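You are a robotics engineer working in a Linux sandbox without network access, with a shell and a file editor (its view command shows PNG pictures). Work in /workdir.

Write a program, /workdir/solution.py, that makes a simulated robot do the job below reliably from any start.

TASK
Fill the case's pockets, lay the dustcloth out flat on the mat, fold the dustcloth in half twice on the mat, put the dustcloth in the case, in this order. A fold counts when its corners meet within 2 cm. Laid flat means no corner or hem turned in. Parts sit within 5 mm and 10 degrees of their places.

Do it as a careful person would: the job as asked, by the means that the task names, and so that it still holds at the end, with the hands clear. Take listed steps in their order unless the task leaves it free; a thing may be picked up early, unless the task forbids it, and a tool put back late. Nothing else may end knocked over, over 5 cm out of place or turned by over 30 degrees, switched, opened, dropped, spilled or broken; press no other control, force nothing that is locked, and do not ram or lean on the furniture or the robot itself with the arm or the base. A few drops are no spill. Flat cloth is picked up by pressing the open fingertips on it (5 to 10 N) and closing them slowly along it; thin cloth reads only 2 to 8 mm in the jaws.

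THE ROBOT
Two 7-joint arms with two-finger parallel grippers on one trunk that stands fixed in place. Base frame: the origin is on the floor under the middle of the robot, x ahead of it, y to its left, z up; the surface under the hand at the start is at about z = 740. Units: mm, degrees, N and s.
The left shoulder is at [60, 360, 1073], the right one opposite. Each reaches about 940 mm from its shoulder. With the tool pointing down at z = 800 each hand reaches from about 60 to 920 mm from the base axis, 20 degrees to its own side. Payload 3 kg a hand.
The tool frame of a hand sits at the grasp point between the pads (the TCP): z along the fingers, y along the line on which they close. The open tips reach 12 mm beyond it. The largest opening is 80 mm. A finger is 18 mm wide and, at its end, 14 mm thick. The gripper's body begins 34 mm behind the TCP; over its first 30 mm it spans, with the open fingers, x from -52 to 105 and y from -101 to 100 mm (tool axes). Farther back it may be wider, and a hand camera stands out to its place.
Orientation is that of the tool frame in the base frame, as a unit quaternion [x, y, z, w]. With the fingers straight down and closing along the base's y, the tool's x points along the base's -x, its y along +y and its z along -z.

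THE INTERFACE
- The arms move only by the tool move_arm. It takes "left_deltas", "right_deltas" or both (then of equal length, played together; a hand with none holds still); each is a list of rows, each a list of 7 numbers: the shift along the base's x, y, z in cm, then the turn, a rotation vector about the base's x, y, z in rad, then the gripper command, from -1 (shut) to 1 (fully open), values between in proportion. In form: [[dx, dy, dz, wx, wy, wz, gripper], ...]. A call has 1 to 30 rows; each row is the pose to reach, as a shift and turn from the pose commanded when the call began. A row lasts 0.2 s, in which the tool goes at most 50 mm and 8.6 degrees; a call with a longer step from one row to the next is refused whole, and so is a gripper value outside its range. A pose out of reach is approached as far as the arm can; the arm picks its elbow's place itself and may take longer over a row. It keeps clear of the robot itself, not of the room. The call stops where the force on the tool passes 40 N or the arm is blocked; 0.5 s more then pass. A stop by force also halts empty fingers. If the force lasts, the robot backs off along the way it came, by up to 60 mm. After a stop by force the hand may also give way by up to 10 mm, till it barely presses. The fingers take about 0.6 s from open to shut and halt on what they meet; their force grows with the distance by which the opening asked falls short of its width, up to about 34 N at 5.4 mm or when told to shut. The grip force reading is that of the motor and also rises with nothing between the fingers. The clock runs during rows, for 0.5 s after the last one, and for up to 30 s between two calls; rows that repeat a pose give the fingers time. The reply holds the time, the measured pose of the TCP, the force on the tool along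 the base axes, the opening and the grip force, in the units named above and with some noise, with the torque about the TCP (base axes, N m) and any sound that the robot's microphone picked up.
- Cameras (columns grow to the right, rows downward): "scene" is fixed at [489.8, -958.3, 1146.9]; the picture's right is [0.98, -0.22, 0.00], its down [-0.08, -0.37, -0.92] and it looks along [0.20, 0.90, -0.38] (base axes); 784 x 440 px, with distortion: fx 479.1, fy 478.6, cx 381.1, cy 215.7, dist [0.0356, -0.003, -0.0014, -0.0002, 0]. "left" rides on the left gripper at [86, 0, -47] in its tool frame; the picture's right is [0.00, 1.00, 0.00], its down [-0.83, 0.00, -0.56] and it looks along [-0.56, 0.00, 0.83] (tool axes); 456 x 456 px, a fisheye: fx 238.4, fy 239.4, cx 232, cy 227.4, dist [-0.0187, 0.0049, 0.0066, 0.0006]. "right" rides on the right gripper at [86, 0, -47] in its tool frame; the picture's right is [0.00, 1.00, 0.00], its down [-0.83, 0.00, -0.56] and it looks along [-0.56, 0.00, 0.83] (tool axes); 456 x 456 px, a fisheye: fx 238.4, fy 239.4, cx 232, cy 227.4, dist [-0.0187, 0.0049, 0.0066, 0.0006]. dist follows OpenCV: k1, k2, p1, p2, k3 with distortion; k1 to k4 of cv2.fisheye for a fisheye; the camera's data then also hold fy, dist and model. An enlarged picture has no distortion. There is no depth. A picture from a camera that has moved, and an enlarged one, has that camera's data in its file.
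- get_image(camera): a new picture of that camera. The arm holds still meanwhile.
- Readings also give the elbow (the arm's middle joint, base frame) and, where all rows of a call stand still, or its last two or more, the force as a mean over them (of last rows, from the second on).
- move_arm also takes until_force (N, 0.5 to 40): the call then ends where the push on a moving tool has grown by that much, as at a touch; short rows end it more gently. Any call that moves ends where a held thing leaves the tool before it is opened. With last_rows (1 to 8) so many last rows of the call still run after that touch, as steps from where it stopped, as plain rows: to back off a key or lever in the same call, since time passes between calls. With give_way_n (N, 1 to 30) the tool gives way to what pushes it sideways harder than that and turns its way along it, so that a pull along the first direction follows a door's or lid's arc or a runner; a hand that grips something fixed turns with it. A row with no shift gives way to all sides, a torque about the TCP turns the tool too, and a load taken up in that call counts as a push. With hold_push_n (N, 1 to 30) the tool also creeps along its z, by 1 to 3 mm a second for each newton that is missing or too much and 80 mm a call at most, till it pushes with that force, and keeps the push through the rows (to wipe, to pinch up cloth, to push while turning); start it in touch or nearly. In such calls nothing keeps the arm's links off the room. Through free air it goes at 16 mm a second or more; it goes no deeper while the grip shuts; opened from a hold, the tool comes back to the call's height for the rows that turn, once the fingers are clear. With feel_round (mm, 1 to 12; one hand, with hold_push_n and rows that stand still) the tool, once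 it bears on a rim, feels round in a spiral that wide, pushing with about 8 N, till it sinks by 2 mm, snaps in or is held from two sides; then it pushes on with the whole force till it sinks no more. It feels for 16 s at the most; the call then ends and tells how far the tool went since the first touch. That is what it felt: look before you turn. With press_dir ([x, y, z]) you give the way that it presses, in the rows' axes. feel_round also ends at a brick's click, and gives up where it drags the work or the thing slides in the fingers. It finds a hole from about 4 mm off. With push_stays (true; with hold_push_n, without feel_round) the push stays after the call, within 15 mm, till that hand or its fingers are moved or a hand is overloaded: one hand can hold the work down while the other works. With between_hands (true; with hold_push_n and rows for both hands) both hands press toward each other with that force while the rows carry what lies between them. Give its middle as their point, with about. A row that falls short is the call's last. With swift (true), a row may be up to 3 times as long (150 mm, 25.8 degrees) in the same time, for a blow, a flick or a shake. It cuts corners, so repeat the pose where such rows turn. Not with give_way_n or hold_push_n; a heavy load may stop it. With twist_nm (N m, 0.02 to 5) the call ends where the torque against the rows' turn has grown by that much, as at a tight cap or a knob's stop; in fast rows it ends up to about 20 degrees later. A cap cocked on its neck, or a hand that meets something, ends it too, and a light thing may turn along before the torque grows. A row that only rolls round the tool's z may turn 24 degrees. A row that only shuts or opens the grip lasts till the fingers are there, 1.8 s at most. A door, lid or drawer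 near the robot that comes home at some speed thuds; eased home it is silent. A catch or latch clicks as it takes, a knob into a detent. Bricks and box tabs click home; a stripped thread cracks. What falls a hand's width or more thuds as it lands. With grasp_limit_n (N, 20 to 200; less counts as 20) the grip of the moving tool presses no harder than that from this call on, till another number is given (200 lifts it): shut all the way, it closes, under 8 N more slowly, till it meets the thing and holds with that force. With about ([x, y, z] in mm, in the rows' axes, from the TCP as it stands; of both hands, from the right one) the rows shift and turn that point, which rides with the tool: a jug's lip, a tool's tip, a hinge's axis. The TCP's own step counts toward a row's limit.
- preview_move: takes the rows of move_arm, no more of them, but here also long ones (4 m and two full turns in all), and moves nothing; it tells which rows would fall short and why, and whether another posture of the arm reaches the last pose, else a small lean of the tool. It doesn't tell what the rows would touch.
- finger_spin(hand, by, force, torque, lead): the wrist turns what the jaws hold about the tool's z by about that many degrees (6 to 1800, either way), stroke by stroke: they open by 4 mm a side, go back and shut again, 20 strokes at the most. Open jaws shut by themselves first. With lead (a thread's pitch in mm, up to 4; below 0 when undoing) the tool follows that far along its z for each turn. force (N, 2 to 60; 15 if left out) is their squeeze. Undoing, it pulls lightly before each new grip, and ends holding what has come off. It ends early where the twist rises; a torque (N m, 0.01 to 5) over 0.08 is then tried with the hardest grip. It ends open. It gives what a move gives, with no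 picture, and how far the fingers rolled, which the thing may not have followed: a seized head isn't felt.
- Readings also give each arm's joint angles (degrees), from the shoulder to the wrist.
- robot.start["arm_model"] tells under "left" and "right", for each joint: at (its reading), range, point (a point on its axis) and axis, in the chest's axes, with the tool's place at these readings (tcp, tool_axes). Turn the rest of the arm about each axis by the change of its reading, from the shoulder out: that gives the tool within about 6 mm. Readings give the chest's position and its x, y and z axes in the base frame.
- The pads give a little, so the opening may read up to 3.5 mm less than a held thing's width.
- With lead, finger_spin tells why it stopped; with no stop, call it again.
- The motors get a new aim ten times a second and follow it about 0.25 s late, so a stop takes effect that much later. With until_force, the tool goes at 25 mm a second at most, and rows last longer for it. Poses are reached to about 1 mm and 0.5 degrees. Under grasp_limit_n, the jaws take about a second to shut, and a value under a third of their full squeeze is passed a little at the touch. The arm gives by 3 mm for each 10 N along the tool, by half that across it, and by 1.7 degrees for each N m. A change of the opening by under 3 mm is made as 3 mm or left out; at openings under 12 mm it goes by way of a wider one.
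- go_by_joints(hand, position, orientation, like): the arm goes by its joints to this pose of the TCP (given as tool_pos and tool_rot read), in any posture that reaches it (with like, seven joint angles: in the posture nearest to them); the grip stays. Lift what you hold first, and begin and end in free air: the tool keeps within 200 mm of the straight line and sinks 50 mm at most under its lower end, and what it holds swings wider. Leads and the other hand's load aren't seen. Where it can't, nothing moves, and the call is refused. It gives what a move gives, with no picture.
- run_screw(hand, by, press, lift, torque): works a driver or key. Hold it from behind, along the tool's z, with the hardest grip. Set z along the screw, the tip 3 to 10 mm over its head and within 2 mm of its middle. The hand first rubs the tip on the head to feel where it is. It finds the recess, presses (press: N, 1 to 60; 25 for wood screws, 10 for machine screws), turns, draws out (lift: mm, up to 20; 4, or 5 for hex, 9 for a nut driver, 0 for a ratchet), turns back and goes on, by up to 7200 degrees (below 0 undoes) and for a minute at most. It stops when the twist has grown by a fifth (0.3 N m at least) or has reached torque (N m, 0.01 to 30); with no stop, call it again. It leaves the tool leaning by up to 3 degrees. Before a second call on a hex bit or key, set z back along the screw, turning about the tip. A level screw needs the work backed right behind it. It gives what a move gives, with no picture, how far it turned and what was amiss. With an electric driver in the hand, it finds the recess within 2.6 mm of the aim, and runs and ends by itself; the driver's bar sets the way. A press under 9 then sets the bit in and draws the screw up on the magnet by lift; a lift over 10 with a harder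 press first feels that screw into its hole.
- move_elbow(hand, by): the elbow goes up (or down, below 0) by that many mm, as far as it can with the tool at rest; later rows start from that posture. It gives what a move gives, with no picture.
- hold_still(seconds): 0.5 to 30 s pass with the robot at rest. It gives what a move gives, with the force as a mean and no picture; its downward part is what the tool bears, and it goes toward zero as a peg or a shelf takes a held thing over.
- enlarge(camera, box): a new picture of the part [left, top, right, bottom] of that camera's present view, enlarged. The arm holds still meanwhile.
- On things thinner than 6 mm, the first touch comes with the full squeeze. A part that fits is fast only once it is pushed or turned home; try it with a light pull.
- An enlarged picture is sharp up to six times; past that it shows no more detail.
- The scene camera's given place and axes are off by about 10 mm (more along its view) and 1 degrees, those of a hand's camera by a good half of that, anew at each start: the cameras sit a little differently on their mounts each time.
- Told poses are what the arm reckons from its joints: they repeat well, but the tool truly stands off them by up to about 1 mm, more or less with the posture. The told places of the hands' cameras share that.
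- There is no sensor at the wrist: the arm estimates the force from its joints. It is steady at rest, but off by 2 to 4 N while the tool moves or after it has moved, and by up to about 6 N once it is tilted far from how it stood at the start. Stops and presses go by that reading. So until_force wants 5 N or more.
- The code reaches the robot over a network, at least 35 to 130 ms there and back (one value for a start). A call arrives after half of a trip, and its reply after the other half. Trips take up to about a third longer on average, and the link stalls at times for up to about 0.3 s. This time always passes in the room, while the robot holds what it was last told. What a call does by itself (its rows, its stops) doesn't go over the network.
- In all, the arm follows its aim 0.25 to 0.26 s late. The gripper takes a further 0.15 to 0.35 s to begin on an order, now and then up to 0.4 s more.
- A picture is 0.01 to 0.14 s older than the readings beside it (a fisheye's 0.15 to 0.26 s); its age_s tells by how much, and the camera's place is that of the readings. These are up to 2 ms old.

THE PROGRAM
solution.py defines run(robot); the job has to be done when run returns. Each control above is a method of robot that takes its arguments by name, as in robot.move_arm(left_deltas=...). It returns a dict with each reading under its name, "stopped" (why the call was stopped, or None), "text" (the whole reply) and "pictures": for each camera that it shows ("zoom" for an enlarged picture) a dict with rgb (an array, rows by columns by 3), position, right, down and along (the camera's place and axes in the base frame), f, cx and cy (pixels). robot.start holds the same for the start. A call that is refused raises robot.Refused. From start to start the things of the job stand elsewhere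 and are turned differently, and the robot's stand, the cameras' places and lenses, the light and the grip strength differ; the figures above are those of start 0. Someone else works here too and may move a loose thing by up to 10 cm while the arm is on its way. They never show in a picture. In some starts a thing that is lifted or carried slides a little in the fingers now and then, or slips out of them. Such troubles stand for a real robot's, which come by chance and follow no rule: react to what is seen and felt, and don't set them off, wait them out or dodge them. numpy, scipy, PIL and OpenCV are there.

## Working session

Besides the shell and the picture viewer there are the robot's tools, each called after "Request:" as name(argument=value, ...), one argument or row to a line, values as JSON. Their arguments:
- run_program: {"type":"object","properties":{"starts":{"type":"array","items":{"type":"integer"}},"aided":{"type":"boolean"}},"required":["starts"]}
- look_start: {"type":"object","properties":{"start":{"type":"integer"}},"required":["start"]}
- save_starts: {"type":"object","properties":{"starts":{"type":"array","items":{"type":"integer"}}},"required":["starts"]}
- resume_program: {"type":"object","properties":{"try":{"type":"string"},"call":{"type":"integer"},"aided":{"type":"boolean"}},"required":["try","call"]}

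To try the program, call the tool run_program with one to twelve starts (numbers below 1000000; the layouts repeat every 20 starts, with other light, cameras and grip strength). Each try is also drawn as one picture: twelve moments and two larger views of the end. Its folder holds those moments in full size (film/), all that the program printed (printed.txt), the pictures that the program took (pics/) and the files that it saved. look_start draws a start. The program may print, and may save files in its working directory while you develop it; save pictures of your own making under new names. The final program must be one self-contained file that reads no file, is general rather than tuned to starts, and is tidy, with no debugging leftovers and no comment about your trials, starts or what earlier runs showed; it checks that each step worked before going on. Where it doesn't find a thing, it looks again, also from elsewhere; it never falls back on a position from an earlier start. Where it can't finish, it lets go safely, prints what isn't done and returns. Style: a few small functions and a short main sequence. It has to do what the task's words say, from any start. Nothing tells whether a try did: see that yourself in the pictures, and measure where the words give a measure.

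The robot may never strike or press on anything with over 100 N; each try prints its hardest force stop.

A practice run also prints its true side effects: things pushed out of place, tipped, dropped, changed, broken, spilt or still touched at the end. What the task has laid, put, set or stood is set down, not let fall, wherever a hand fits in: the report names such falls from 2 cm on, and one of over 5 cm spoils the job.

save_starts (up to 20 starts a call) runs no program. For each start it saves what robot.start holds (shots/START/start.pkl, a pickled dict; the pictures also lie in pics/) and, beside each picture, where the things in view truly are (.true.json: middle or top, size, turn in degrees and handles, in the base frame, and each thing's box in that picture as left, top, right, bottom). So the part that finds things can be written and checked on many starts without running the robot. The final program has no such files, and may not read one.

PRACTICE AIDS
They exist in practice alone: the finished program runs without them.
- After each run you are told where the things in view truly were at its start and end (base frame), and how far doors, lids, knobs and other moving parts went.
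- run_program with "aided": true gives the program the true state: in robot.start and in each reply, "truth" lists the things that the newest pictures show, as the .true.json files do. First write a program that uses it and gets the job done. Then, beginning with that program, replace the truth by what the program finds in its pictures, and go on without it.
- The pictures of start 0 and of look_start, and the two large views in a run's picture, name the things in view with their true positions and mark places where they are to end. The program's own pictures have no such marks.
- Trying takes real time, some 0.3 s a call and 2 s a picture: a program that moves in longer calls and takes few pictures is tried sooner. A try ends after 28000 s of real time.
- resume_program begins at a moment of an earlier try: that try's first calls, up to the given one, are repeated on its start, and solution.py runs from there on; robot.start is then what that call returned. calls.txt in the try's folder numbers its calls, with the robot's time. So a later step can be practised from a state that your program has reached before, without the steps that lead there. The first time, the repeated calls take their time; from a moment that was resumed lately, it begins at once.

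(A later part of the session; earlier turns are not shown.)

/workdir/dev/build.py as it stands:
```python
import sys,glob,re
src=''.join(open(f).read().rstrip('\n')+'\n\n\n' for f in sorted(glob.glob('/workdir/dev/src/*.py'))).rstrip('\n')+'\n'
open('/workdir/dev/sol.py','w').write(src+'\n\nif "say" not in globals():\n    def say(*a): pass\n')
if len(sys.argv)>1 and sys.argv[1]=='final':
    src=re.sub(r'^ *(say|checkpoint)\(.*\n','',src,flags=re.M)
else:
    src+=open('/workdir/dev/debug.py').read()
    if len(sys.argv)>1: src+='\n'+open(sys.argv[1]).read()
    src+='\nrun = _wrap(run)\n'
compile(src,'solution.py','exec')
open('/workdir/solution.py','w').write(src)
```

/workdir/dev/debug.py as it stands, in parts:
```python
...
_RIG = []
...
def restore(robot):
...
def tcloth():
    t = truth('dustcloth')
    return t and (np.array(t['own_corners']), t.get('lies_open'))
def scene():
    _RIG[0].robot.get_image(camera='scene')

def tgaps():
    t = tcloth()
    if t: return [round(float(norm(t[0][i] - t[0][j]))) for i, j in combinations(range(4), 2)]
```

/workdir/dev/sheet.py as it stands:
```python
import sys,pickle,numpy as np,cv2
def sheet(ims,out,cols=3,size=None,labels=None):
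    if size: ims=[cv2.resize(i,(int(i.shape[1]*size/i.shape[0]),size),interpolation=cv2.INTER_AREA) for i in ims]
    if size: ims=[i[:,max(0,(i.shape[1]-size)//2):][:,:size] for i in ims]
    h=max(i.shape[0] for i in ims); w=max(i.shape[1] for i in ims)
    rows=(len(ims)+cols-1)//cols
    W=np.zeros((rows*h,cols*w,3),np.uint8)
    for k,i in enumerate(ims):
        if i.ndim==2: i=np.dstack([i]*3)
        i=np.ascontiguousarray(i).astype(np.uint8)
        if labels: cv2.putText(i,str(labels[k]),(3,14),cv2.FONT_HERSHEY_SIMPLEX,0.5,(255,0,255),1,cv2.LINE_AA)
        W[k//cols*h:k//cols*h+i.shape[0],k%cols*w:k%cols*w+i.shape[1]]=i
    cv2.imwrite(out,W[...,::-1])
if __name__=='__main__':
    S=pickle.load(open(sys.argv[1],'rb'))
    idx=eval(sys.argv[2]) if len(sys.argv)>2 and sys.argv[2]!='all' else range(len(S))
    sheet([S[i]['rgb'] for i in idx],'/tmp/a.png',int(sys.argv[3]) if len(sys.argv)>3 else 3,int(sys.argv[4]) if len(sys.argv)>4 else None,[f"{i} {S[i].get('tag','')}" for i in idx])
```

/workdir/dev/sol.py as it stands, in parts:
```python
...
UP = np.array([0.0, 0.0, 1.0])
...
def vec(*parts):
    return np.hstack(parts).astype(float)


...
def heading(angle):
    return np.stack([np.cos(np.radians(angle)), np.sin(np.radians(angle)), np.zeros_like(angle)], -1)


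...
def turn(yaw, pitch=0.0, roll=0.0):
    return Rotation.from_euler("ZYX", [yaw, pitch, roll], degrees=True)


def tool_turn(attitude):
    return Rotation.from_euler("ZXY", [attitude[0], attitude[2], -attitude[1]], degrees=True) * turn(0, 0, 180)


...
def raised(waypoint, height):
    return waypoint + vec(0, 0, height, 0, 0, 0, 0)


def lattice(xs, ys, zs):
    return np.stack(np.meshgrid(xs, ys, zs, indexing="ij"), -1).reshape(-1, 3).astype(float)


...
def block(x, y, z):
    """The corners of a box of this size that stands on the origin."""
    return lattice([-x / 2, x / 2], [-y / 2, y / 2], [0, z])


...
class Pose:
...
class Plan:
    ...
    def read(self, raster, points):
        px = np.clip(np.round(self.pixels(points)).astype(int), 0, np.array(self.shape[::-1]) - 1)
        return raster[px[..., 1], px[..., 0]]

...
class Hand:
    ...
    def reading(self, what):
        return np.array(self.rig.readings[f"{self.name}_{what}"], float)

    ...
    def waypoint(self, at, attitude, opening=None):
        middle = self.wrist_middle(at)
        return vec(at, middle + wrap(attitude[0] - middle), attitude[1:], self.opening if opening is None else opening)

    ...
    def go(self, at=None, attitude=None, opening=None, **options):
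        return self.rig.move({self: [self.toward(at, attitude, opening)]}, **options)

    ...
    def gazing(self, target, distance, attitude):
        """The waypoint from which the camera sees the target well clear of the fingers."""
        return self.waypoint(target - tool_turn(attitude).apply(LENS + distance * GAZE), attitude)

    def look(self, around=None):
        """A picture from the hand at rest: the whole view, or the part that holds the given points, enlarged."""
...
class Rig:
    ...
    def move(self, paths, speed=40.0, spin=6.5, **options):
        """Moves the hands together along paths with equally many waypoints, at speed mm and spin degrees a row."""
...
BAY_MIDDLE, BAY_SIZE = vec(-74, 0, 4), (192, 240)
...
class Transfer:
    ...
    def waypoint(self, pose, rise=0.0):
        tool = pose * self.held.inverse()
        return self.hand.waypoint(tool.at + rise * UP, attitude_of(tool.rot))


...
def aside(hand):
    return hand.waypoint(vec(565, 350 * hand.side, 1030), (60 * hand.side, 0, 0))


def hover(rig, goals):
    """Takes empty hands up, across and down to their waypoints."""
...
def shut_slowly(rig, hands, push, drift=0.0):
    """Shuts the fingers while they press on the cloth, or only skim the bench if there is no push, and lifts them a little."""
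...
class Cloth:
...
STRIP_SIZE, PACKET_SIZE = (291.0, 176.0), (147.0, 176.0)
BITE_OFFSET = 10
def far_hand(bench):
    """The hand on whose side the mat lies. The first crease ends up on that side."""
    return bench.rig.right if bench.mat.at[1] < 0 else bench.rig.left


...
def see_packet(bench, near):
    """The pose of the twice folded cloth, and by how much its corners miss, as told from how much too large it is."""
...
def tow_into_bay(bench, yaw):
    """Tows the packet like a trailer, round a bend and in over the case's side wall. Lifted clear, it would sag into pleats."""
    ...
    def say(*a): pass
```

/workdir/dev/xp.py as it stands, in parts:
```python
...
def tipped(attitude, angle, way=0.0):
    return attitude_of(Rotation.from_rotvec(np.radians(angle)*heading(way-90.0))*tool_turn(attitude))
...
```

```bash
cd /workdir && cat dev/cs.py; python3 dev/cs.py 113_start0 290 2 700 400 all
```

```text
# zoom shots after a call: cs.py run from cols size [to] [all]
import pickle,sys; sys.path.insert(0,'/workdir/dev')
from sheet import sheet
ims=[];lab=[]
for run in sys.argv[1].split(','):
    S=pickle.load(open(f'/workdir/runs/{run}/shots.pkl','rb'))
    import glob
    lo=int(sys.argv[2]) if sys.argv[2]!='b' else int(glob.glob(f'/workdir/runs/{run}/cpb_*')[0].split('_')[-1][:-4])
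    hi=int(sys.argv[5]) if len(sys.argv)>5 else 9999
    A=[s for s in S if lo<=s['call']<=hi and (len(sys.argv)>6 or s.get('model')!='fisheye')]
    ims+=[s['rgb'] for s in A]; lab+=[f"{run[-7:]} {s['call']}" for s in A]
sheet(ims[:49],'/tmp/a.png',int(sys.argv[3]),int(sys.argv[4]),lab)
```

View /tmp/a.png

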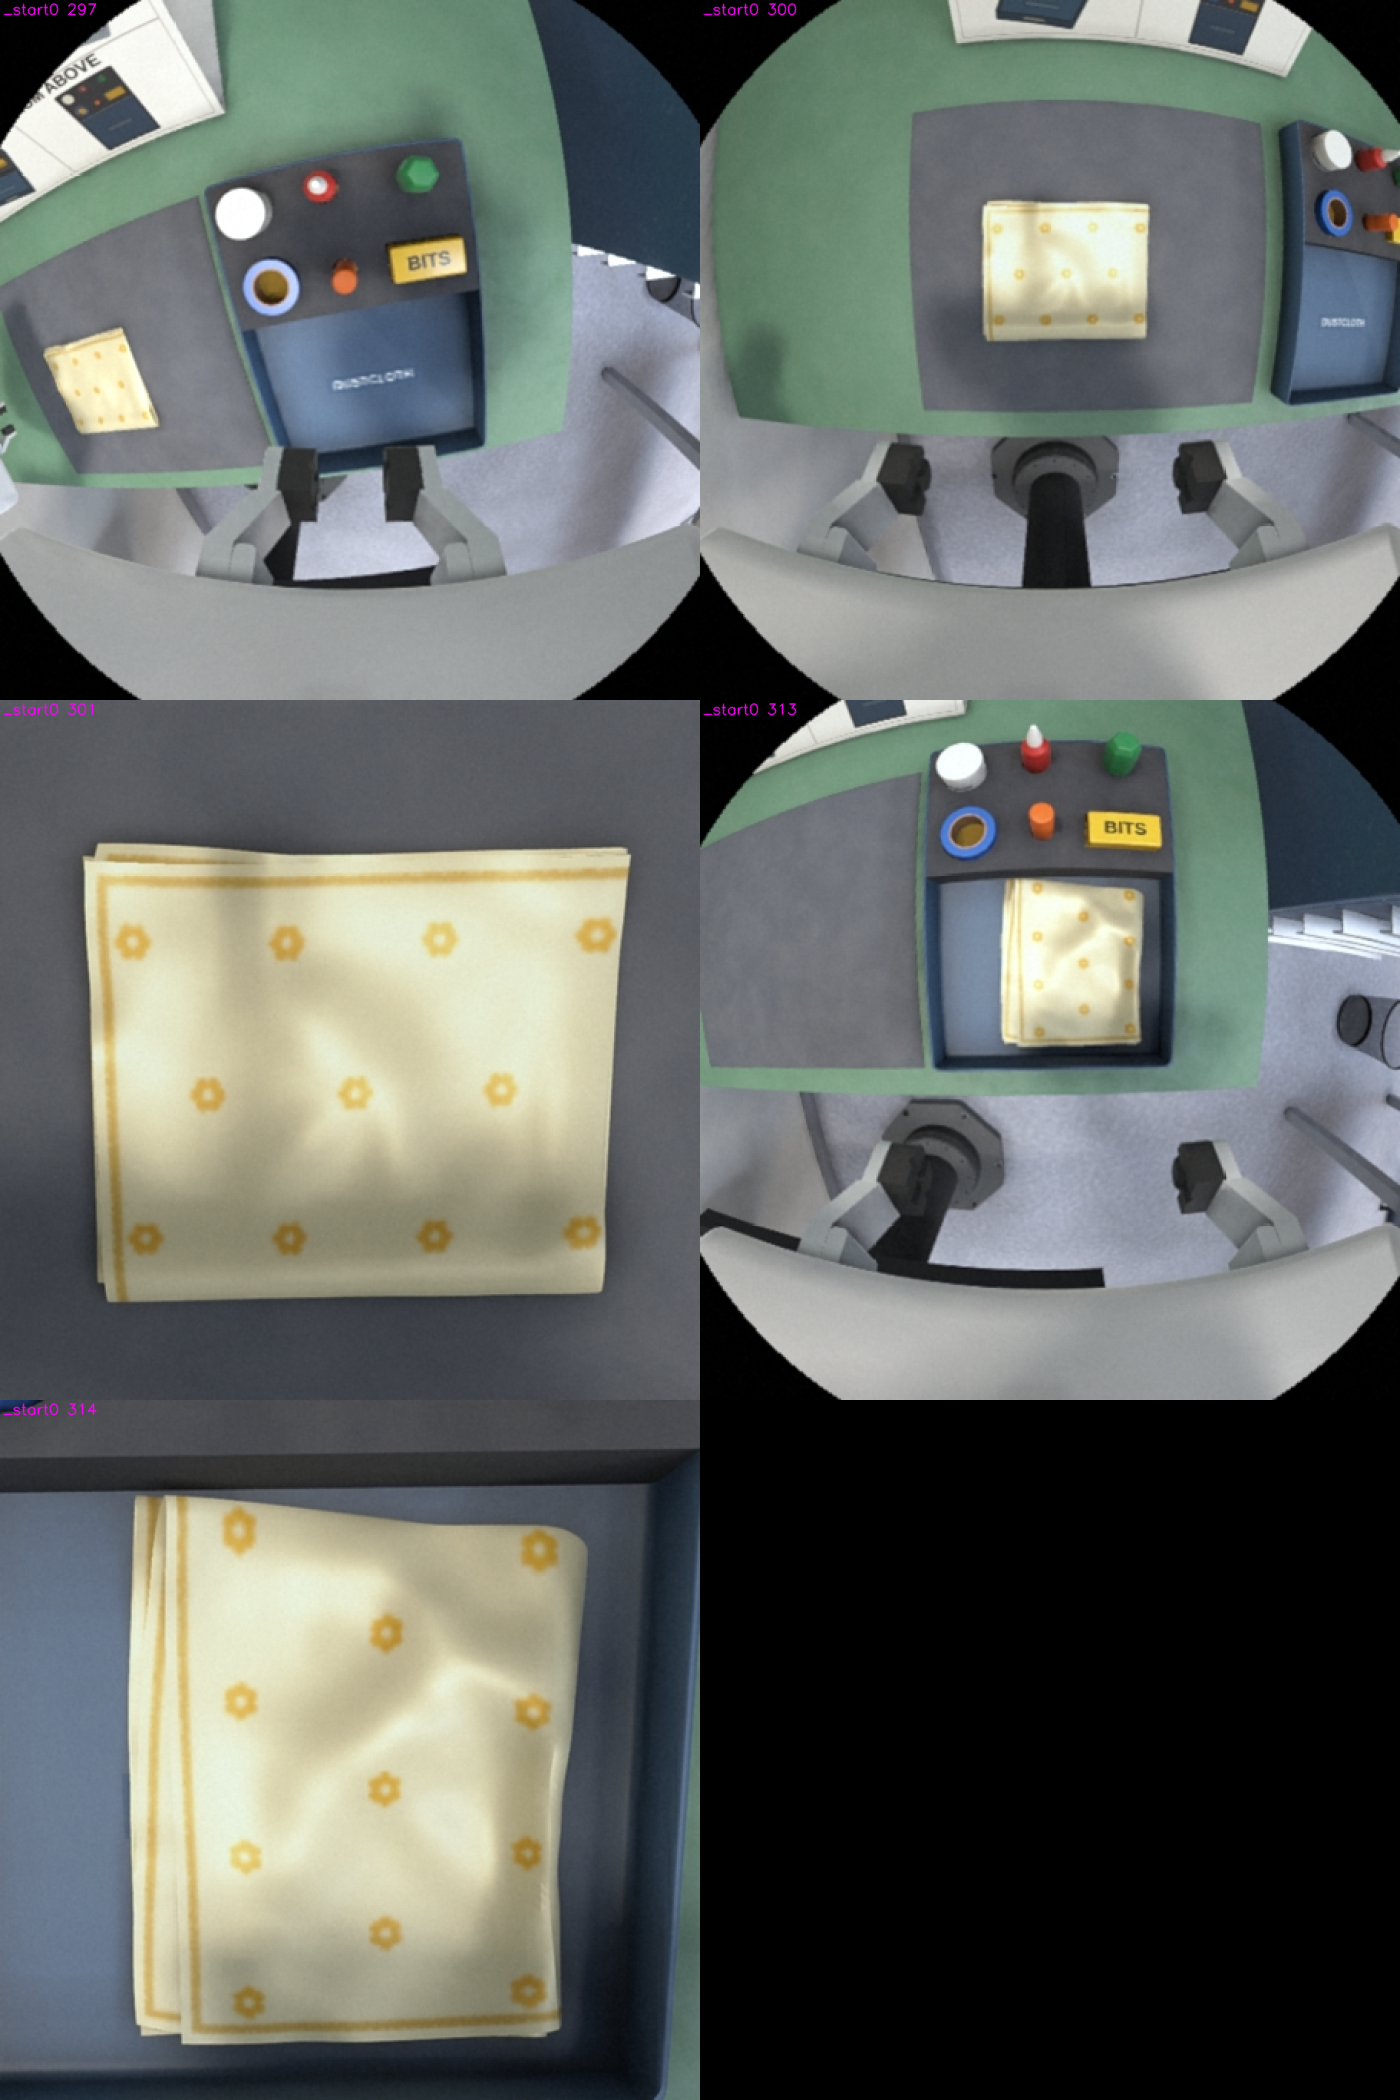

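```bash
cd /workdir && grep -n "def variant" -A8 dev/xp.py; cat dev/multi.py; cat dev/sub.py; cat > dev/x6.py <<'EOF'
MAX_REAL=400
def variant():
    n=int(open('/workdir/dev/counter').read()); open('/workdir/dev/counter','w').write(str(n+1)); return n
def T(label):
    _RIG[0].robot.tag=label; scene(); t=tcloth()
    say('T',label, t and t[0].astype(int).tolist(), t and max(tgaps()))
def side(bench, at, label):
    _RIG[0].robot.tag=label
    bench.rig.left.look(at + lattice([-45,45],[-10,10],[0,40])); t=tcloth()
    say('S',label, t and t[0].astype(int).tolist(), t and max(tgaps()))
def bite(bench, pose, inside=30, opening=50, push=22, roll=0, drift=1.0, z=0.6, pics=True):
    rig, hand = bench.rig, bench.rig.right
    spot = pose([inside - opening / 2 - PACKET_SIZE[0] / 2, -BITE_OFFSET * far_hand(bench).side, 0])
    att = tipped((pose.yaw - 90, 0, 0), roll, pose.yaw)
    goal = hand.waypoint(vec(spot[:2], bench.mat.at[2] + z + np.radians(abs(roll)) * (opening / 2 + 7)) - tool_turn(att).apply(12 * UP), att, opening)
    goals = {hand: raised(goal, 14)}
    if pics: goals[rig.left] = vec(rig.left.gazing(spot + [0, 40, 10], 230, (90, -30, 0))[:6], 80)
    hover(rig, goals)
    rig.move({hand: [goal]}, speed=1.5)
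    say('down', hand.pose.at, hand.reading('contact_force'))
    if pics: side(bench, spot, 'down')
    shut_slowly(rig, [hand], push, drift * heading(pose.yaw))
    if pics:
        side(bench, spot, 'bitten')
        hover(rig, {rig.left: aside(rig.left)})
V=[{}, dict(roll=4), dict(inside=40, opening=60), dict(inside=22, opening=44), dict(push=30), dict(push=0, z=0.3)]
def run(robot):
    bench=restore(robot); rig=bench.rig
    v=V[variant()]; say('variant', v)
    pose, miss = see_packet(bench, vec(730, 0, 0))
    bite(bench, pose, **v)
    tow_into_bay(bench, pose.yaw)
    see_packet(bench, bench.case(BAY_MIDDLE))
EOF
echo 0 > dev/counter; python3 dev/build.py dev/x6.py
```

```text
95:def variant():
96-    import os
97-    for k in range(50):
98-        try: os.mkdir(f'/tmp/var/{k}'); return k
99-        except FileExistsError: pass
100-def close_on(h, opening, rows=11, push=9):
101-    rig=h.rig; t0=rig.readings['time']
102-    try:
103-        for n in range(4):
import sys,pickle,glob,os; sys.path.insert(0,'/workdir/dev')
from sheet import sheet
os.system('rm -f /tmp/a.png')
ims=[];lab=[]
for d in sorted(glob.glob('/workdir/runs/*'))[-int(sys.argv[1]):]:
    print(d); os.system(f'head -40 {d}/log.txt | cut -c1-220')
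    S=pickle.load(open(d+'/shots.pkl','rb'))
    for i in (eval(sys.argv[2]) if sys.argv[2]!='all' else range(len(S))):
        if -len(S)<=i<len(S): ims.append(S[i]['rgb']); lab.append(d[14:]+' '+S[i]['tag'])
sheet(ims,'/tmp/a.png',int(sys.argv[3]),int(sys.argv[4]),lab)
def sub(path, old, new):
    path='/workdir/dev/src/'+path
    s=open(path).read(); assert s.count(old)==1,(path,old,s.count(old)); open(path,'w').write(s.replace(old,new))
def between(path, a, b, new):
    path='/workdir/dev/src/'+path
    s=open(path).read(); i=s.index(a); j=s.index(b,i+1) if b else len(s); open(path,'w').write(s[:i]+new+s[j:])
```

Request:
resume_program(
  try="113_start0",
  call=293,
  aided=true,
)

```text
start 0: the program ran to its end; ended at 633 s after 24 calls; force stops 0; side effects: none; picture: runs/114_start0/film.png
truly, at the start (base frame, mm): grease pot middle [825.0, -180.0, 763.0], turned -66.0 degrees; thread lock bottle middle [665.0, -59.0, 782.0], turned 81.0 degrees; tape roll middle [706.0, 16.0, 754.0], turned 122.0 degrees; wax stick middle [729.0, -178.0, 773.0], turned 35.0 degrees; bit box middle [864.0, -99.0, 756.0], turned 4.0 degrees; short screwdriver middle [653.0, -189.0, 756.0], turned -157.0 degrees; dustcloth middle [688.0, 324.0, 758.0], its own corners [[596.0, 329.0, 741.0], [684.0, 242.0, 741.0], [751.0, 237.0, 741.0], [733.0, 454.0, 741.0]], 28% lying open; mat top [745.0, -50.0, 742.0], turned -90.0 degrees; case top [676.0, -410.0, 744.0], turned -90.0 degrees; blue kit case middle [750.0, -410.0, 763.0], turned -90.0 degrees
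truly, at the end (base frame, mm): grease pot middle [888.0, -326.0, 793.0], turned -115.0 degrees; thread lock bottle middle [895.0, -399.0, 812.0], turned 57.0 degrees; tape roll middle [814.0, -334.0, 784.0], turned 82.0 degrees; wax stick middle [813.0, -405.0, 803.0], turned 10.0 degrees; bit box middle [813.0, -483.0, 786.0], turned -90.0 degrees; short screwdriver middle [891.0, -480.0, 794.0], turned 140.0 degrees; dustcloth middle [675.0, -432.0, 748.0], its own corners [[589.0, -361.0, 745.0], [592.0, -361.0, 746.0], [595.0, -359.0, 749.0], [588.0, -375.0, 751.0]], 25% lying open; mat top [745.0, -50.0, 742.0], turned -90.0 degrees; case top [676.0, -410.0, 744.0], turned -90.0 degrees; blue kit case middle [750.0, -410.0, 763.0], turned -90.0 degrees
truly, parts that move: bottom left fixings cabinet drawer slides from 0 (shut) to 125 (open) mm: 0 at the start, 0 to 0 on the way, 0 at the end
```

```bash
cd /workdir; python3 dev/multi.py 1 all 3 600
```

```text
restored /workdir/runs/113_start0/cppacket_293.pkl 0.2645751311064816
[293 t583.1] variant {}
[293 t583.1] elbow right -101.0
[294 t585.0] elbow right -28.1 [  8.5  49.6  13.4  74.9  -5.9  60.3 -69.1]
[298 t590.3] cloth [725.  -15.8 743. ] 26 ([[801, 72, 743], [800, 70, 744], [804, 66, 747], [798, 70, 751]], 0.27, [2, 8, 9, 6, 7, 8])
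[298 t590.3] packet 3.3 [724.9 -16.3 743. ] -0.2 [5.1 5.5] 12.5
[300 t598.3] down [656.9  -5.9 756.1] [-3.3 -0.8  2.4]
[302 t599.3] S down [[801, 72, 743], [800, 70, 744], [804, 66, 747], [799, 70, 751]] 8
[304 t604.9] shut 22 ('right', 2.5)
[306 t605.9] S bitten [[801, 72, 743], [800, 70, 744], [804, 68, 746], [797, 73, 750]] 9
[306 t605.9] elbow left 72.8
[307 t607.0] elbow left 51.1 [-10.8  30.4  30.5 112.3  25.1  35.4 -95. ]
[312 t627.4] elbow right -150.6
[313 t628.9] elbow right -50.1 [ -31.9   32.6   19.7  109.9  -16.6   40.5 -182.5]
[317 t632.1] cloth [ 674.2 -432.1  743. ] 26 ([[589, -361, 745], [592, -361, 746], [595, -359, 749], [588, -375, 751]], 0.25, [3, 7, 15, 5, 15, 18])
[317 t632.1] packet 5.8 [ 674.5 -432.6  743. ] -89.9 [7.8 5. ] 16.9
real 109 cpu 3
/workdir/runs/114_start0
```

View /tmp/a.png

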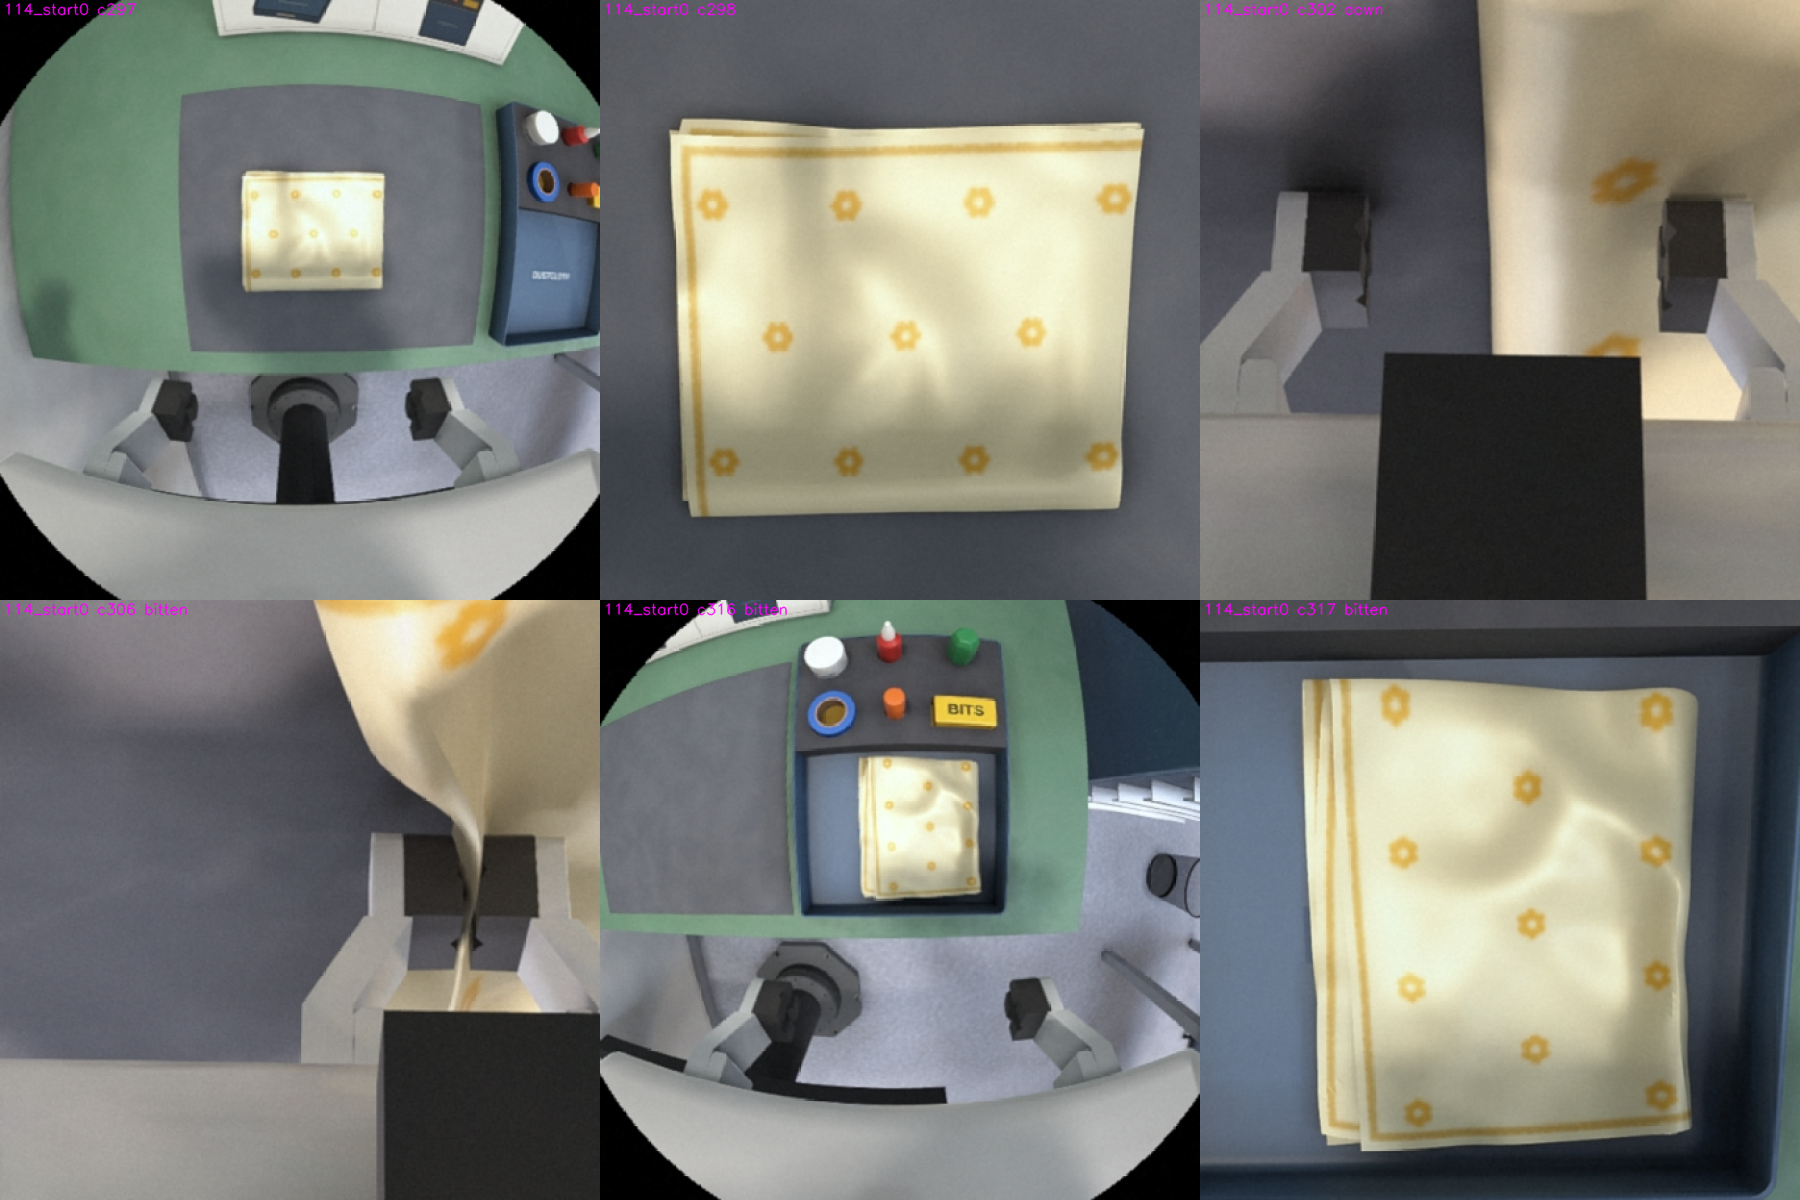

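```bash
cd /workdir && python3 - <<'EOF'
s=open('dev/x6.py').read()
s=s[:s.index('V=[')]+'''V=[dict(roll=4), dict(inside=40, opening=60), dict(inside=22, opening=44), dict(push=0, z=0.3), dict(drift=1.3)]
def run(robot):
    bench=restore(robot); rig=bench.rig
    v=V[variant()]; say('variant', v)
    pose=Pose(vec(724.9,-16.3,743), turn(-0.2))
    hover(rig, {rig.left: aside(rig.left)})
    bite(bench, pose, pics=False, **v)
    T('bitten')
    tow_into_bay(bench, pose.yaw)
    rig.right.go(rig.right.pose.at+[-40,0,80], (0,0,0), 80); _RIG[0].robot.tag=str(v)
    rig.right.look(bench.case(BAY_MIDDLE)+block(190,200,0)); say(tcloth()[0].astype(int).tolist(), tgaps())
'''
open('dev/x6.py','w').write(s)
EOF
echo 0 > dev/counter; python3 dev/build.py dev/x6.py
```

```text
(no output)
```

Request:
resume_program(
  try="113_start0",
  call=293,
  aided=true,
)

```text
start 0: the program ran to its end; ended at 620 s after 15 calls; force stops 1, the hardest at 40 N; side effects: none; picture: runs/115_start0/film.png
truly, at the start (base frame, mm): grease pot middle [825.0, -180.0, 763.0], turned -66.0 degrees; thread lock bottle middle [665.0, -59.0, 782.0], turned 81.0 degrees; tape roll middle [706.0, 16.0, 754.0], turned 122.0 degrees; wax stick middle [729.0, -178.0, 773.0], turned 35.0 degrees; bit box middle [864.0, -99.0, 756.0], turned 4.0 degrees; short screwdriver middle [653.0, -189.0, 756.0], turned -157.0 degrees; dustcloth middle [688.0, 324.0, 758.0], its own corners [[596.0, 329.0, 741.0], [684.0, 242.0, 741.0], [751.0, 237.0, 741.0], [733.0, 454.0, 741.0]], 28% lying open; mat top [745.0, -50.0, 742.0], turned -90.0 degrees; case top [676.0, -410.0, 744.0], turned -90.0 degrees; blue kit case middle [750.0, -410.0, 763.0], turned -90.0 degrees
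truly, at the end (base frame, mm): grease pot middle [888.0, -326.0, 793.0], turned -115.0 degrees; thread lock bottle middle [895.0, -399.0, 812.0], turned 57.0 degrees; tape roll middle [814.0, -334.0, 784.0], turned 82.0 degrees; wax stick middle [813.0, -405.0, 803.0], turned 10.0 degrees; bit box middle [813.0, -483.0, 786.0], turned -90.0 degrees; short screwdriver middle [891.0, -480.0, 794.0], turned 140.0 degrees; dustcloth middle [672.0, -418.0, 747.0], its own corners [[583.0, -345.0, 745.0], [588.0, -340.0, 745.0], [594.0, -340.0, 750.0], [582.0, -378.0, 749.0]], 28% lying open; mat top [745.0, -50.0, 742.0], turned -90.0 degrees; case top [676.0, -410.0, 744.0], turned -90.0 degrees; blue kit case middle [750.0, -410.0, 763.0], turned -90.0 degrees
```

Request:
resume_program(
  try="113_start0",
  call=293,
  aided=true,
)

```text
start 0: the program ran to its end; ended at 618 s after 14 calls; force stops 0; side effects: none; picture: runs/116_start0/film.png
truly, at the start (base frame, mm): grease pot middle [825.0, -180.0, 763.0], turned -66.0 degrees; thread lock bottle middle [665.0, -59.0, 782.0], turned 81.0 degrees; tape roll middle [706.0, 16.0, 754.0], turned 122.0 degrees; wax stick middle [729.0, -178.0, 773.0], turned 35.0 degrees; bit box middle [864.0, -99.0, 756.0], turned 4.0 degrees; short screwdriver middle [653.0, -189.0, 756.0], turned -157.0 degrees; dustcloth middle [688.0, 324.0, 758.0], its own corners [[596.0, 329.0, 741.0], [684.0, 242.0, 741.0], [751.0, 237.0, 741.0], [733.0, 454.0, 741.0]], 28% lying open; mat top [745.0, -50.0, 742.0], turned -90.0 degrees; case top [676.0, -410.0, 744.0], turned -90.0 degrees; blue kit case middle [750.0, -410.0, 763.0], turned -90.0 degrees
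truly, at the end (base frame, mm): grease pot middle [888.0, -326.0, 793.0], turned -115.0 degrees; thread lock bottle middle [895.0, -399.0, 812.0], turned 57.0 degrees; tape roll middle [814.0, -334.0, 784.0], turned 82.0 degrees; wax stick middle [813.0, -405.0, 803.0], turned 10.0 degrees; bit box middle [813.0, -483.0, 786.0], turned -90.0 degrees; short screwdriver middle [891.0, -480.0, 794.0], turned 140.0 degrees; dustcloth middle [676.0, -439.0, 747.0], its own corners [[585.0, -374.0, 745.0], [589.0, -371.0, 745.0], [593.0, -369.0, 748.0], [587.0, -383.0, 751.0]], 26% lying open; mat top [745.0, -50.0, 742.0], turned -90.0 degrees; case top [676.0, -410.0, 744.0], turned -90.0 degrees; blue kit case middle [750.0, -410.0, 763.0], turned -90.0 degrees
```

Request:
resume_program(
  try="113_start0",
  call=293,
  aided=true,
)

```text
start 0: the program ran to its end; ended at 618 s after 14 calls; force stops 0; side effects: none; picture: runs/117_start0/film.png
truly, at the start (base frame, mm): grease pot middle [825.0, -180.0, 763.0], turned -66.0 degrees; thread lock bottle middle [665.0, -59.0, 782.0], turned 81.0 degrees; tape roll middle [706.0, 16.0, 754.0], turned 122.0 degrees; wax stick middle [729.0, -178.0, 773.0], turned 35.0 degrees; bit box middle [864.0, -99.0, 756.0], turned 4.0 degrees; short screwdriver middle [653.0, -189.0, 756.0], turned -157.0 degrees; dustcloth middle [688.0, 324.0, 758.0], its own corners [[596.0, 329.0, 741.0], [684.0, 242.0, 741.0], [751.0, 237.0, 741.0], [733.0, 454.0, 741.0]], 28% lying open; mat top [745.0, -50.0, 742.0], turned -90.0 degrees; case top [676.0, -410.0, 744.0], turned -90.0 degrees; blue kit case middle [750.0, -410.0, 763.0], turned -90.0 degrees
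truly, at the end (base frame, mm): grease pot middle [888.0, -326.0, 793.0], turned -115.0 degrees; thread lock bottle middle [895.0, -399.0, 812.0], turned 57.0 degrees; tape roll middle [814.0, -334.0, 784.0], turned 82.0 degrees; wax stick middle [813.0, -405.0, 803.0], turned 10.0 degrees; bit box middle [813.0, -483.0, 786.0], turned -90.0 degrees; short screwdriver middle [891.0, -480.0, 794.0], turned 140.0 degrees; dustcloth middle [675.0, -434.0, 747.0], its own corners [[588.0, -368.0, 745.0], [591.0, -367.0, 745.0], [592.0, -365.0, 747.0], [590.0, -365.0, 751.0]], 26% lying open; mat top [745.0, -50.0, 742.0], turned -90.0 degrees; case top [676.0, -410.0, 744.0], turned -90.0 degrees; blue kit case middle [750.0, -410.0, 763.0], turned -90.0 degrees
```

Request:
resume_program(
  try="113_start0",
  call=293,
  aided=true,
)

```text
start 0: the program ran to its end; ended at 618 s after 14 calls; force stops 0; side effects: none; picture: runs/118_start0/film.png
truly, at the start (base frame, mm): grease pot middle [825.0, -180.0, 763.0], turned -66.0 degrees; thread lock bottle middle [665.0, -59.0, 782.0], turned 81.0 degrees; tape roll middle [706.0, 16.0, 754.0], turned 122.0 degrees; wax stick middle [729.0, -178.0, 773.0], turned 35.0 degrees; bit box middle [864.0, -99.0, 756.0], turned 4.0 degrees; short screwdriver middle [653.0, -189.0, 756.0], turned -157.0 degrees; dustcloth middle [688.0, 324.0, 758.0], its own corners [[596.0, 329.0, 741.0], [684.0, 242.0, 741.0], [751.0, 237.0, 741.0], [733.0, 454.0, 741.0]], 28% lying open; mat top [745.0, -50.0, 742.0], turned -90.0 degrees; case top [676.0, -410.0, 744.0], turned -90.0 degrees; blue kit case middle [750.0, -410.0, 763.0], turned -90.0 degrees
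truly, at the end (base frame, mm): grease pot middle [888.0, -326.0, 793.0], turned -115.0 degrees; thread lock bottle middle [895.0, -399.0, 812.0], turned 57.0 degrees; tape roll middle [814.0, -334.0, 784.0], turned 82.0 degrees; wax stick middle [813.0, -405.0, 803.0], turned 10.0 degrees; bit box middle [813.0, -483.0, 786.0], turned -90.0 degrees; short screwdriver middle [891.0, -480.0, 794.0], turned 140.0 degrees; dustcloth middle [670.0, -418.0, 747.0], its own corners [[580.0, -348.0, 745.0], [583.0, -344.0, 745.0], [589.0, -343.0, 750.0], [578.0, -383.0, 749.0]], 27% lying open; mat top [745.0, -50.0, 742.0], turned -90.0 degrees; case top [676.0, -410.0, 744.0], turned -90.0 degrees; blue kit case middle [750.0, -410.0, 763.0], turned -90.0 degrees
```

Request:
resume_program(
  try="113_start0",
  call=293,
  aided=true,
)

```text
start 0: the program ran to its end; ended at 617 s after 14 calls; force stops 0; side effects: none; picture: runs/119_start0/film.png
truly, at the start (base frame, mm): grease pot middle [825.0, -180.0, 763.0], turned -66.0 degrees; thread lock bottle middle [665.0, -59.0, 782.0], turned 81.0 degrees; tape roll middle [706.0, 16.0, 754.0], turned 122.0 degrees; wax stick middle [729.0, -178.0, 773.0], turned 35.0 degrees; bit box middle [864.0, -99.0, 756.0], turned 4.0 degrees; short screwdriver middle [653.0, -189.0, 756.0], turned -157.0 degrees; dustcloth middle [688.0, 324.0, 758.0], its own corners [[596.0, 329.0, 741.0], [684.0, 242.0, 741.0], [751.0, 237.0, 741.0], [733.0, 454.0, 741.0]], 28% lying open; mat top [745.0, -50.0, 742.0], turned -90.0 degrees; case top [676.0, -410.0, 744.0], turned -90.0 degrees; blue kit case middle [750.0, -410.0, 763.0], turned -90.0 degrees
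truly, at the end (base frame, mm): grease pot middle [888.0, -326.0, 793.0], turned -115.0 degrees; thread lock bottle middle [895.0, -399.0, 812.0], turned 56.0 degrees; tape roll middle [814.0, -333.0, 784.0], turned 81.0 degrees; wax stick middle [813.0, -404.0, 803.0], turned 10.0 degrees; bit box middle [812.0, -482.0, 786.0], turned -90.0 degrees; short screwdriver middle [890.0, -480.0, 794.0], turned 140.0 degrees; dustcloth middle [673.0, -433.0, 747.0], its own corners [[584.0, -365.0, 745.0], [587.0, -363.0, 745.0], [590.0, -362.0, 750.0], [584.0, -379.0, 751.0]], 26% lying open; mat top [745.0, -50.0, 742.0], turned -90.0 degrees; case top [676.0, -409.0, 744.0], turned -90.0 degrees; blue kit case middle [750.0, -410.0, 763.0], turned -90.0 degrees
```

```bash
cd /workdir; python3 dev/multi.py 5 "[-1]" 3 600 | grep -v elbow
```

```text
restored /workdir/runs/113_start0/cppacket_293.pkl 0.2645751311064816
[293 t583.1] variant {'roll': 4}
[297 t592.5] down [656.1  -6.  756.5] [-0.7 -0.4  0.5]
   [stop] 298 stopped in row 7 (right hand): the force on the tool passed its limit  [0.6, 0.1, 0.3] [-0.5, -0.6, 3.4] [564.8, 349.7, 1030.0] [116.9, 344.0, 1394.0] [-30.1, -5.3, 30.8, 130.3, 3.6, 54.2, -121.4] [655.9, -
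[300 t599.8] shut 0 ('right', 1.7)
[301 t599.8] T bitten [[801, 72, 743], [807, 69, 743], [811, 66, 746], [791, 74, 748]] 22
[308 t619.4] [[583, -345, 745], [588, -340, 745], [594, -340, 750], [582, -378, 749]] [7, 13, 33, 8, 39, 40]
real 84 cpu 1
restored /workdir/runs/113_start0/cppacket_293.pkl 0.2645751311064816
[293 t583.1] variant {'inside': 40, 'opening': 60}
[297 t592.7] down [662.1  -6.  756.2] [-2.  -1.2  3.6]
[299 t598.8] shut 22 ('right', 2.5)
[300 t598.8] T bitten [[801, 73, 743], [807, 68, 743], [813, 66, 744], [808, 69, 748]] 14
[307 t618.4] [[585, -374, 745], [589, -371, 745], [593, -369, 748], [587, -383, 751]] [5, 10, 11, 5, 14, 16]
real 91 cpu 1
restored /workdir/runs/113_start0/cppacket_293.pkl 0.2645751311064816
[293 t583.1] variant {'inside': 22, 'opening': 44}
[297 t592.6] down [652.3  -6.2 756.5] [-1.4 -1.1  4.2]
[299 t597.9] shut 22 ('right', 2.8)
[300 t597.9] T bitten [[801, 72, 743], [800, 70, 744], [804, 67, 746], [798, 71, 750]] 8
[307 t617.9] [[588, -368, 745], [591, -367, 745], [592, -365, 747], [590, -365, 751]] [3, 5, 7, 3, 6, 4]
real 86 cpu 1
restored /workdir/runs/113_start0/cppacket_293.pkl 0.2645751311064816
[293 t583.1] variant {'push': 0, 'z': 0.3}
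[297 t592.8] down [656.3  -5.3 756. ] [-1.3 -0.9  4.7]
[299 t598.2] shut 0 ('right', 2.0)
[300 t598.2] T bitten [[801, 72, 743], [805, 70, 743], [808, 67, 746], [793, 74, 749]] 17
[307 t617.9] [[580, -348, 745], [583, -344, 745], [589, -343, 750], [578, -383, 749]] [5, 11, 35, 8, 40, 41]
real 79 cpu 2
restored /workdir/runs/113_start0/cppacket_293.pkl 0.2645751311064816
[293 t583.1] variant {'drift': 1.3}
[297 t592.5] down [656.6  -6.1 756.2] [-1.3 -0.6  3. ]
[299 t598.0] shut 22 ('right', 2.8)
[300 t598.0] T bitten [[801, 72, 743], [805, 70, 743], [810, 69, 743], [805, 73, 748]] 9
[307 t617.2] [[584, -365, 745], [587, -363, 745], [590, -362, 750], [584, -379, 751]] [4, 8, 15, 6, 17, 18]
real 83 cpu 1
/workdir/runs/115_start0
/workdir/runs/116_start0
/workdir/runs/117_start0
/workdir/runs/118_start0
/workdir/runs/119_start0
```

View /tmp/a.png

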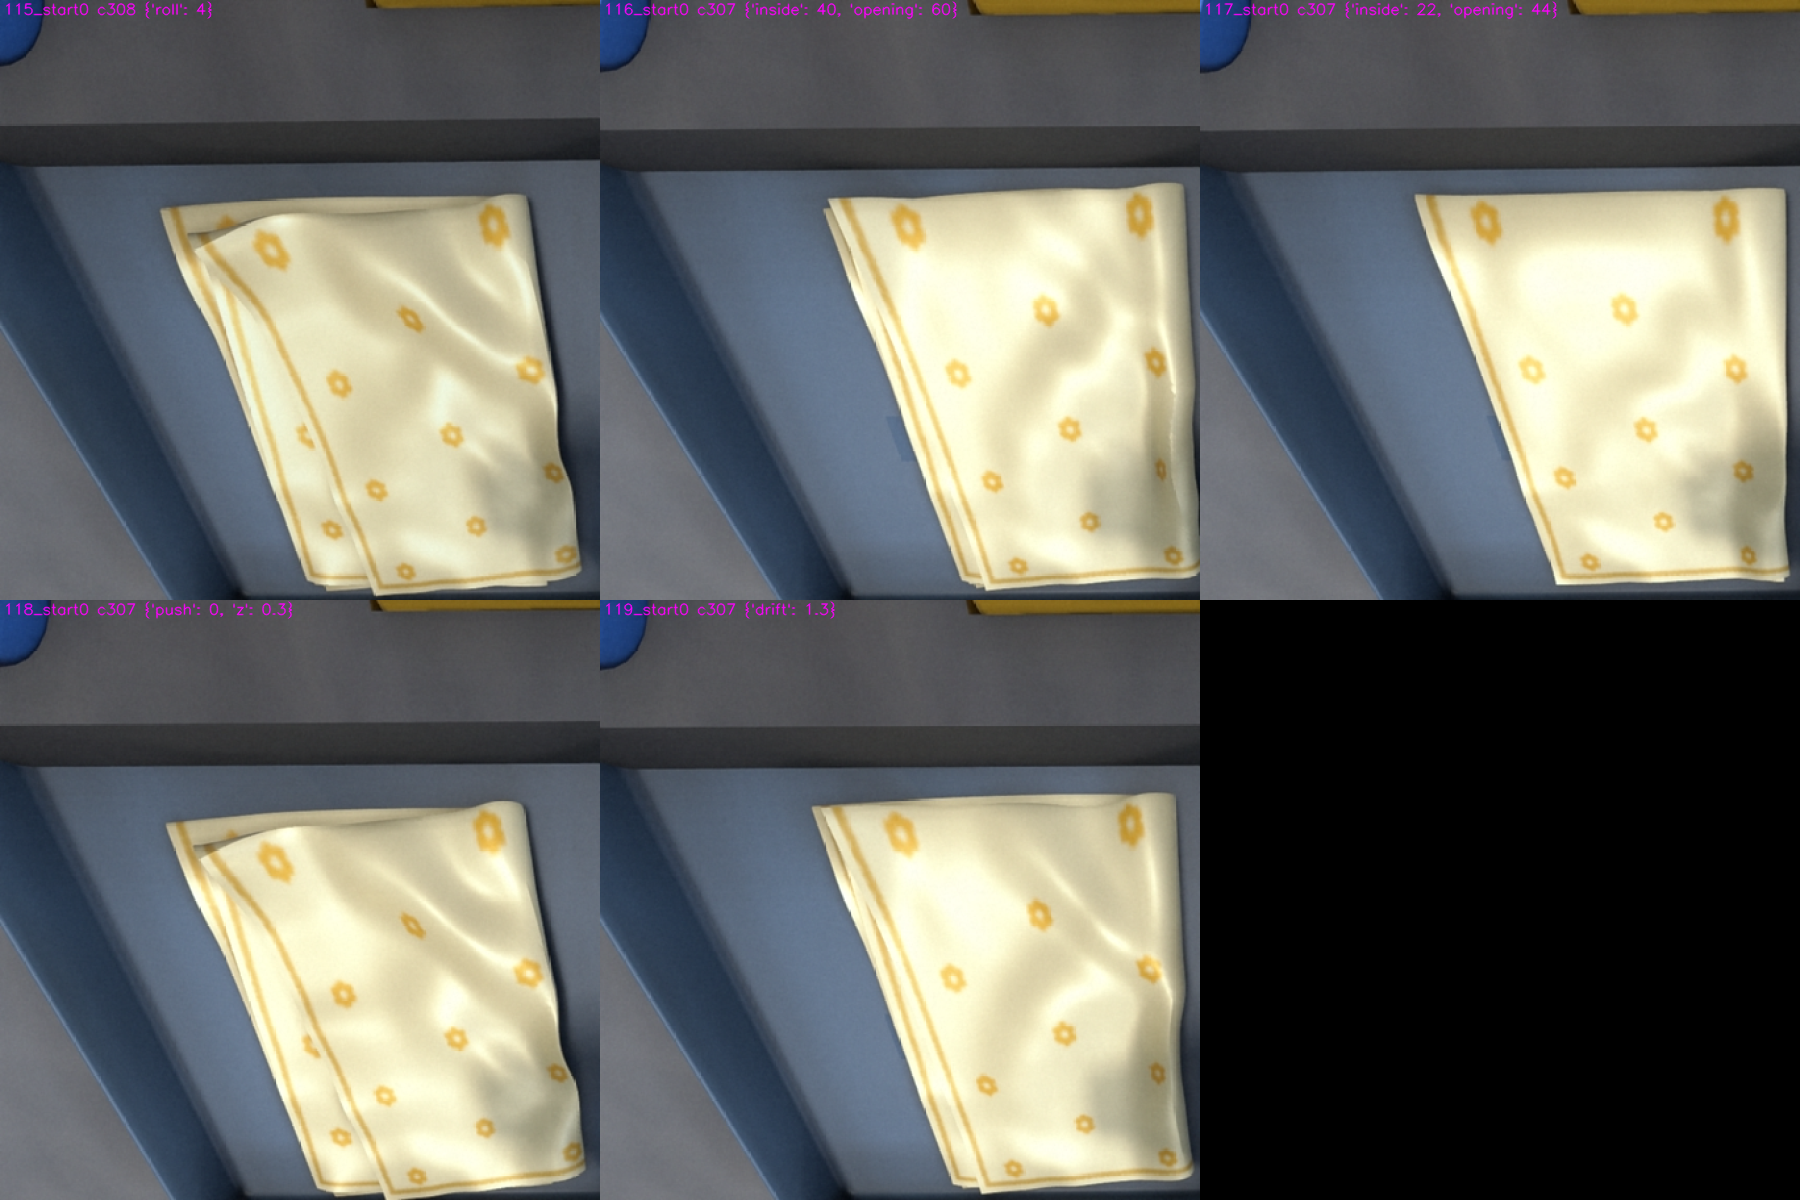

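```bash
cd /workdir && sed -i 's/^V=\[.*/V=[dict(inside=16, opening=40), dict(inside=26, opening=46), dict(inside=19, opening=40, push=26)]/' dev/x6.py && echo 0 > dev/counter; python3 dev/build.py dev/x6.py
```

```text
(no output)
```

Request:
resume_program(
  try="113_start0",
  call=293,
  aided=true,
)

```text
start 0: the program ran to its end; ended at 618 s after 14 calls; force stops 0; side effects: none; picture: runs/120_start0/film.png
truly, at the start (base frame, mm): grease pot middle [825.0, -180.0, 763.0], turned -66.0 degrees; thread lock bottle middle [665.0, -59.0, 782.0], turned 81.0 degrees; tape roll middle [706.0, 16.0, 754.0], turned 122.0 degrees; wax stick middle [729.0, -178.0, 773.0], turned 35.0 degrees; bit box middle [864.0, -99.0, 756.0], turned 4.0 degrees; short screwdriver middle [653.0, -189.0, 756.0], turned -157.0 degrees; dustcloth middle [688.0, 324.0, 758.0], its own corners [[596.0, 329.0, 741.0], [684.0, 242.0, 741.0], [751.0, 237.0, 741.0], [733.0, 454.0, 741.0]], 28% lying open; mat top [745.0, -50.0, 742.0], turned -90.0 degrees; case top [676.0, -410.0, 744.0], turned -90.0 degrees; blue kit case middle [750.0, -410.0, 763.0], turned -90.0 degrees
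truly, at the end (base frame, mm): grease pot middle [888.0, -326.0, 793.0], turned -115.0 degrees; thread lock bottle middle [895.0, -399.0, 812.0], turned 57.0 degrees; tape roll middle [814.0, -334.0, 784.0], turned 82.0 degrees; wax stick middle [813.0, -405.0, 803.0], turned 10.0 degrees; bit box middle [813.0, -483.0, 786.0], turned -90.0 degrees; short screwdriver middle [891.0, -480.0, 794.0], turned 140.0 degrees; dustcloth middle [674.0, -431.0, 747.0], its own corners [[583.0, -368.0, 745.0], [587.0, -367.0, 745.0], [589.0, -364.0, 747.0], [587.0, -365.0, 751.0]], 26% lying open; mat top [745.0, -50.0, 742.0], turned -90.0 degrees; case top [676.0, -410.0, 744.0], turned -90.0 degrees; blue kit case middle [750.0, -410.0, 763.0], turned -90.0 degrees
```

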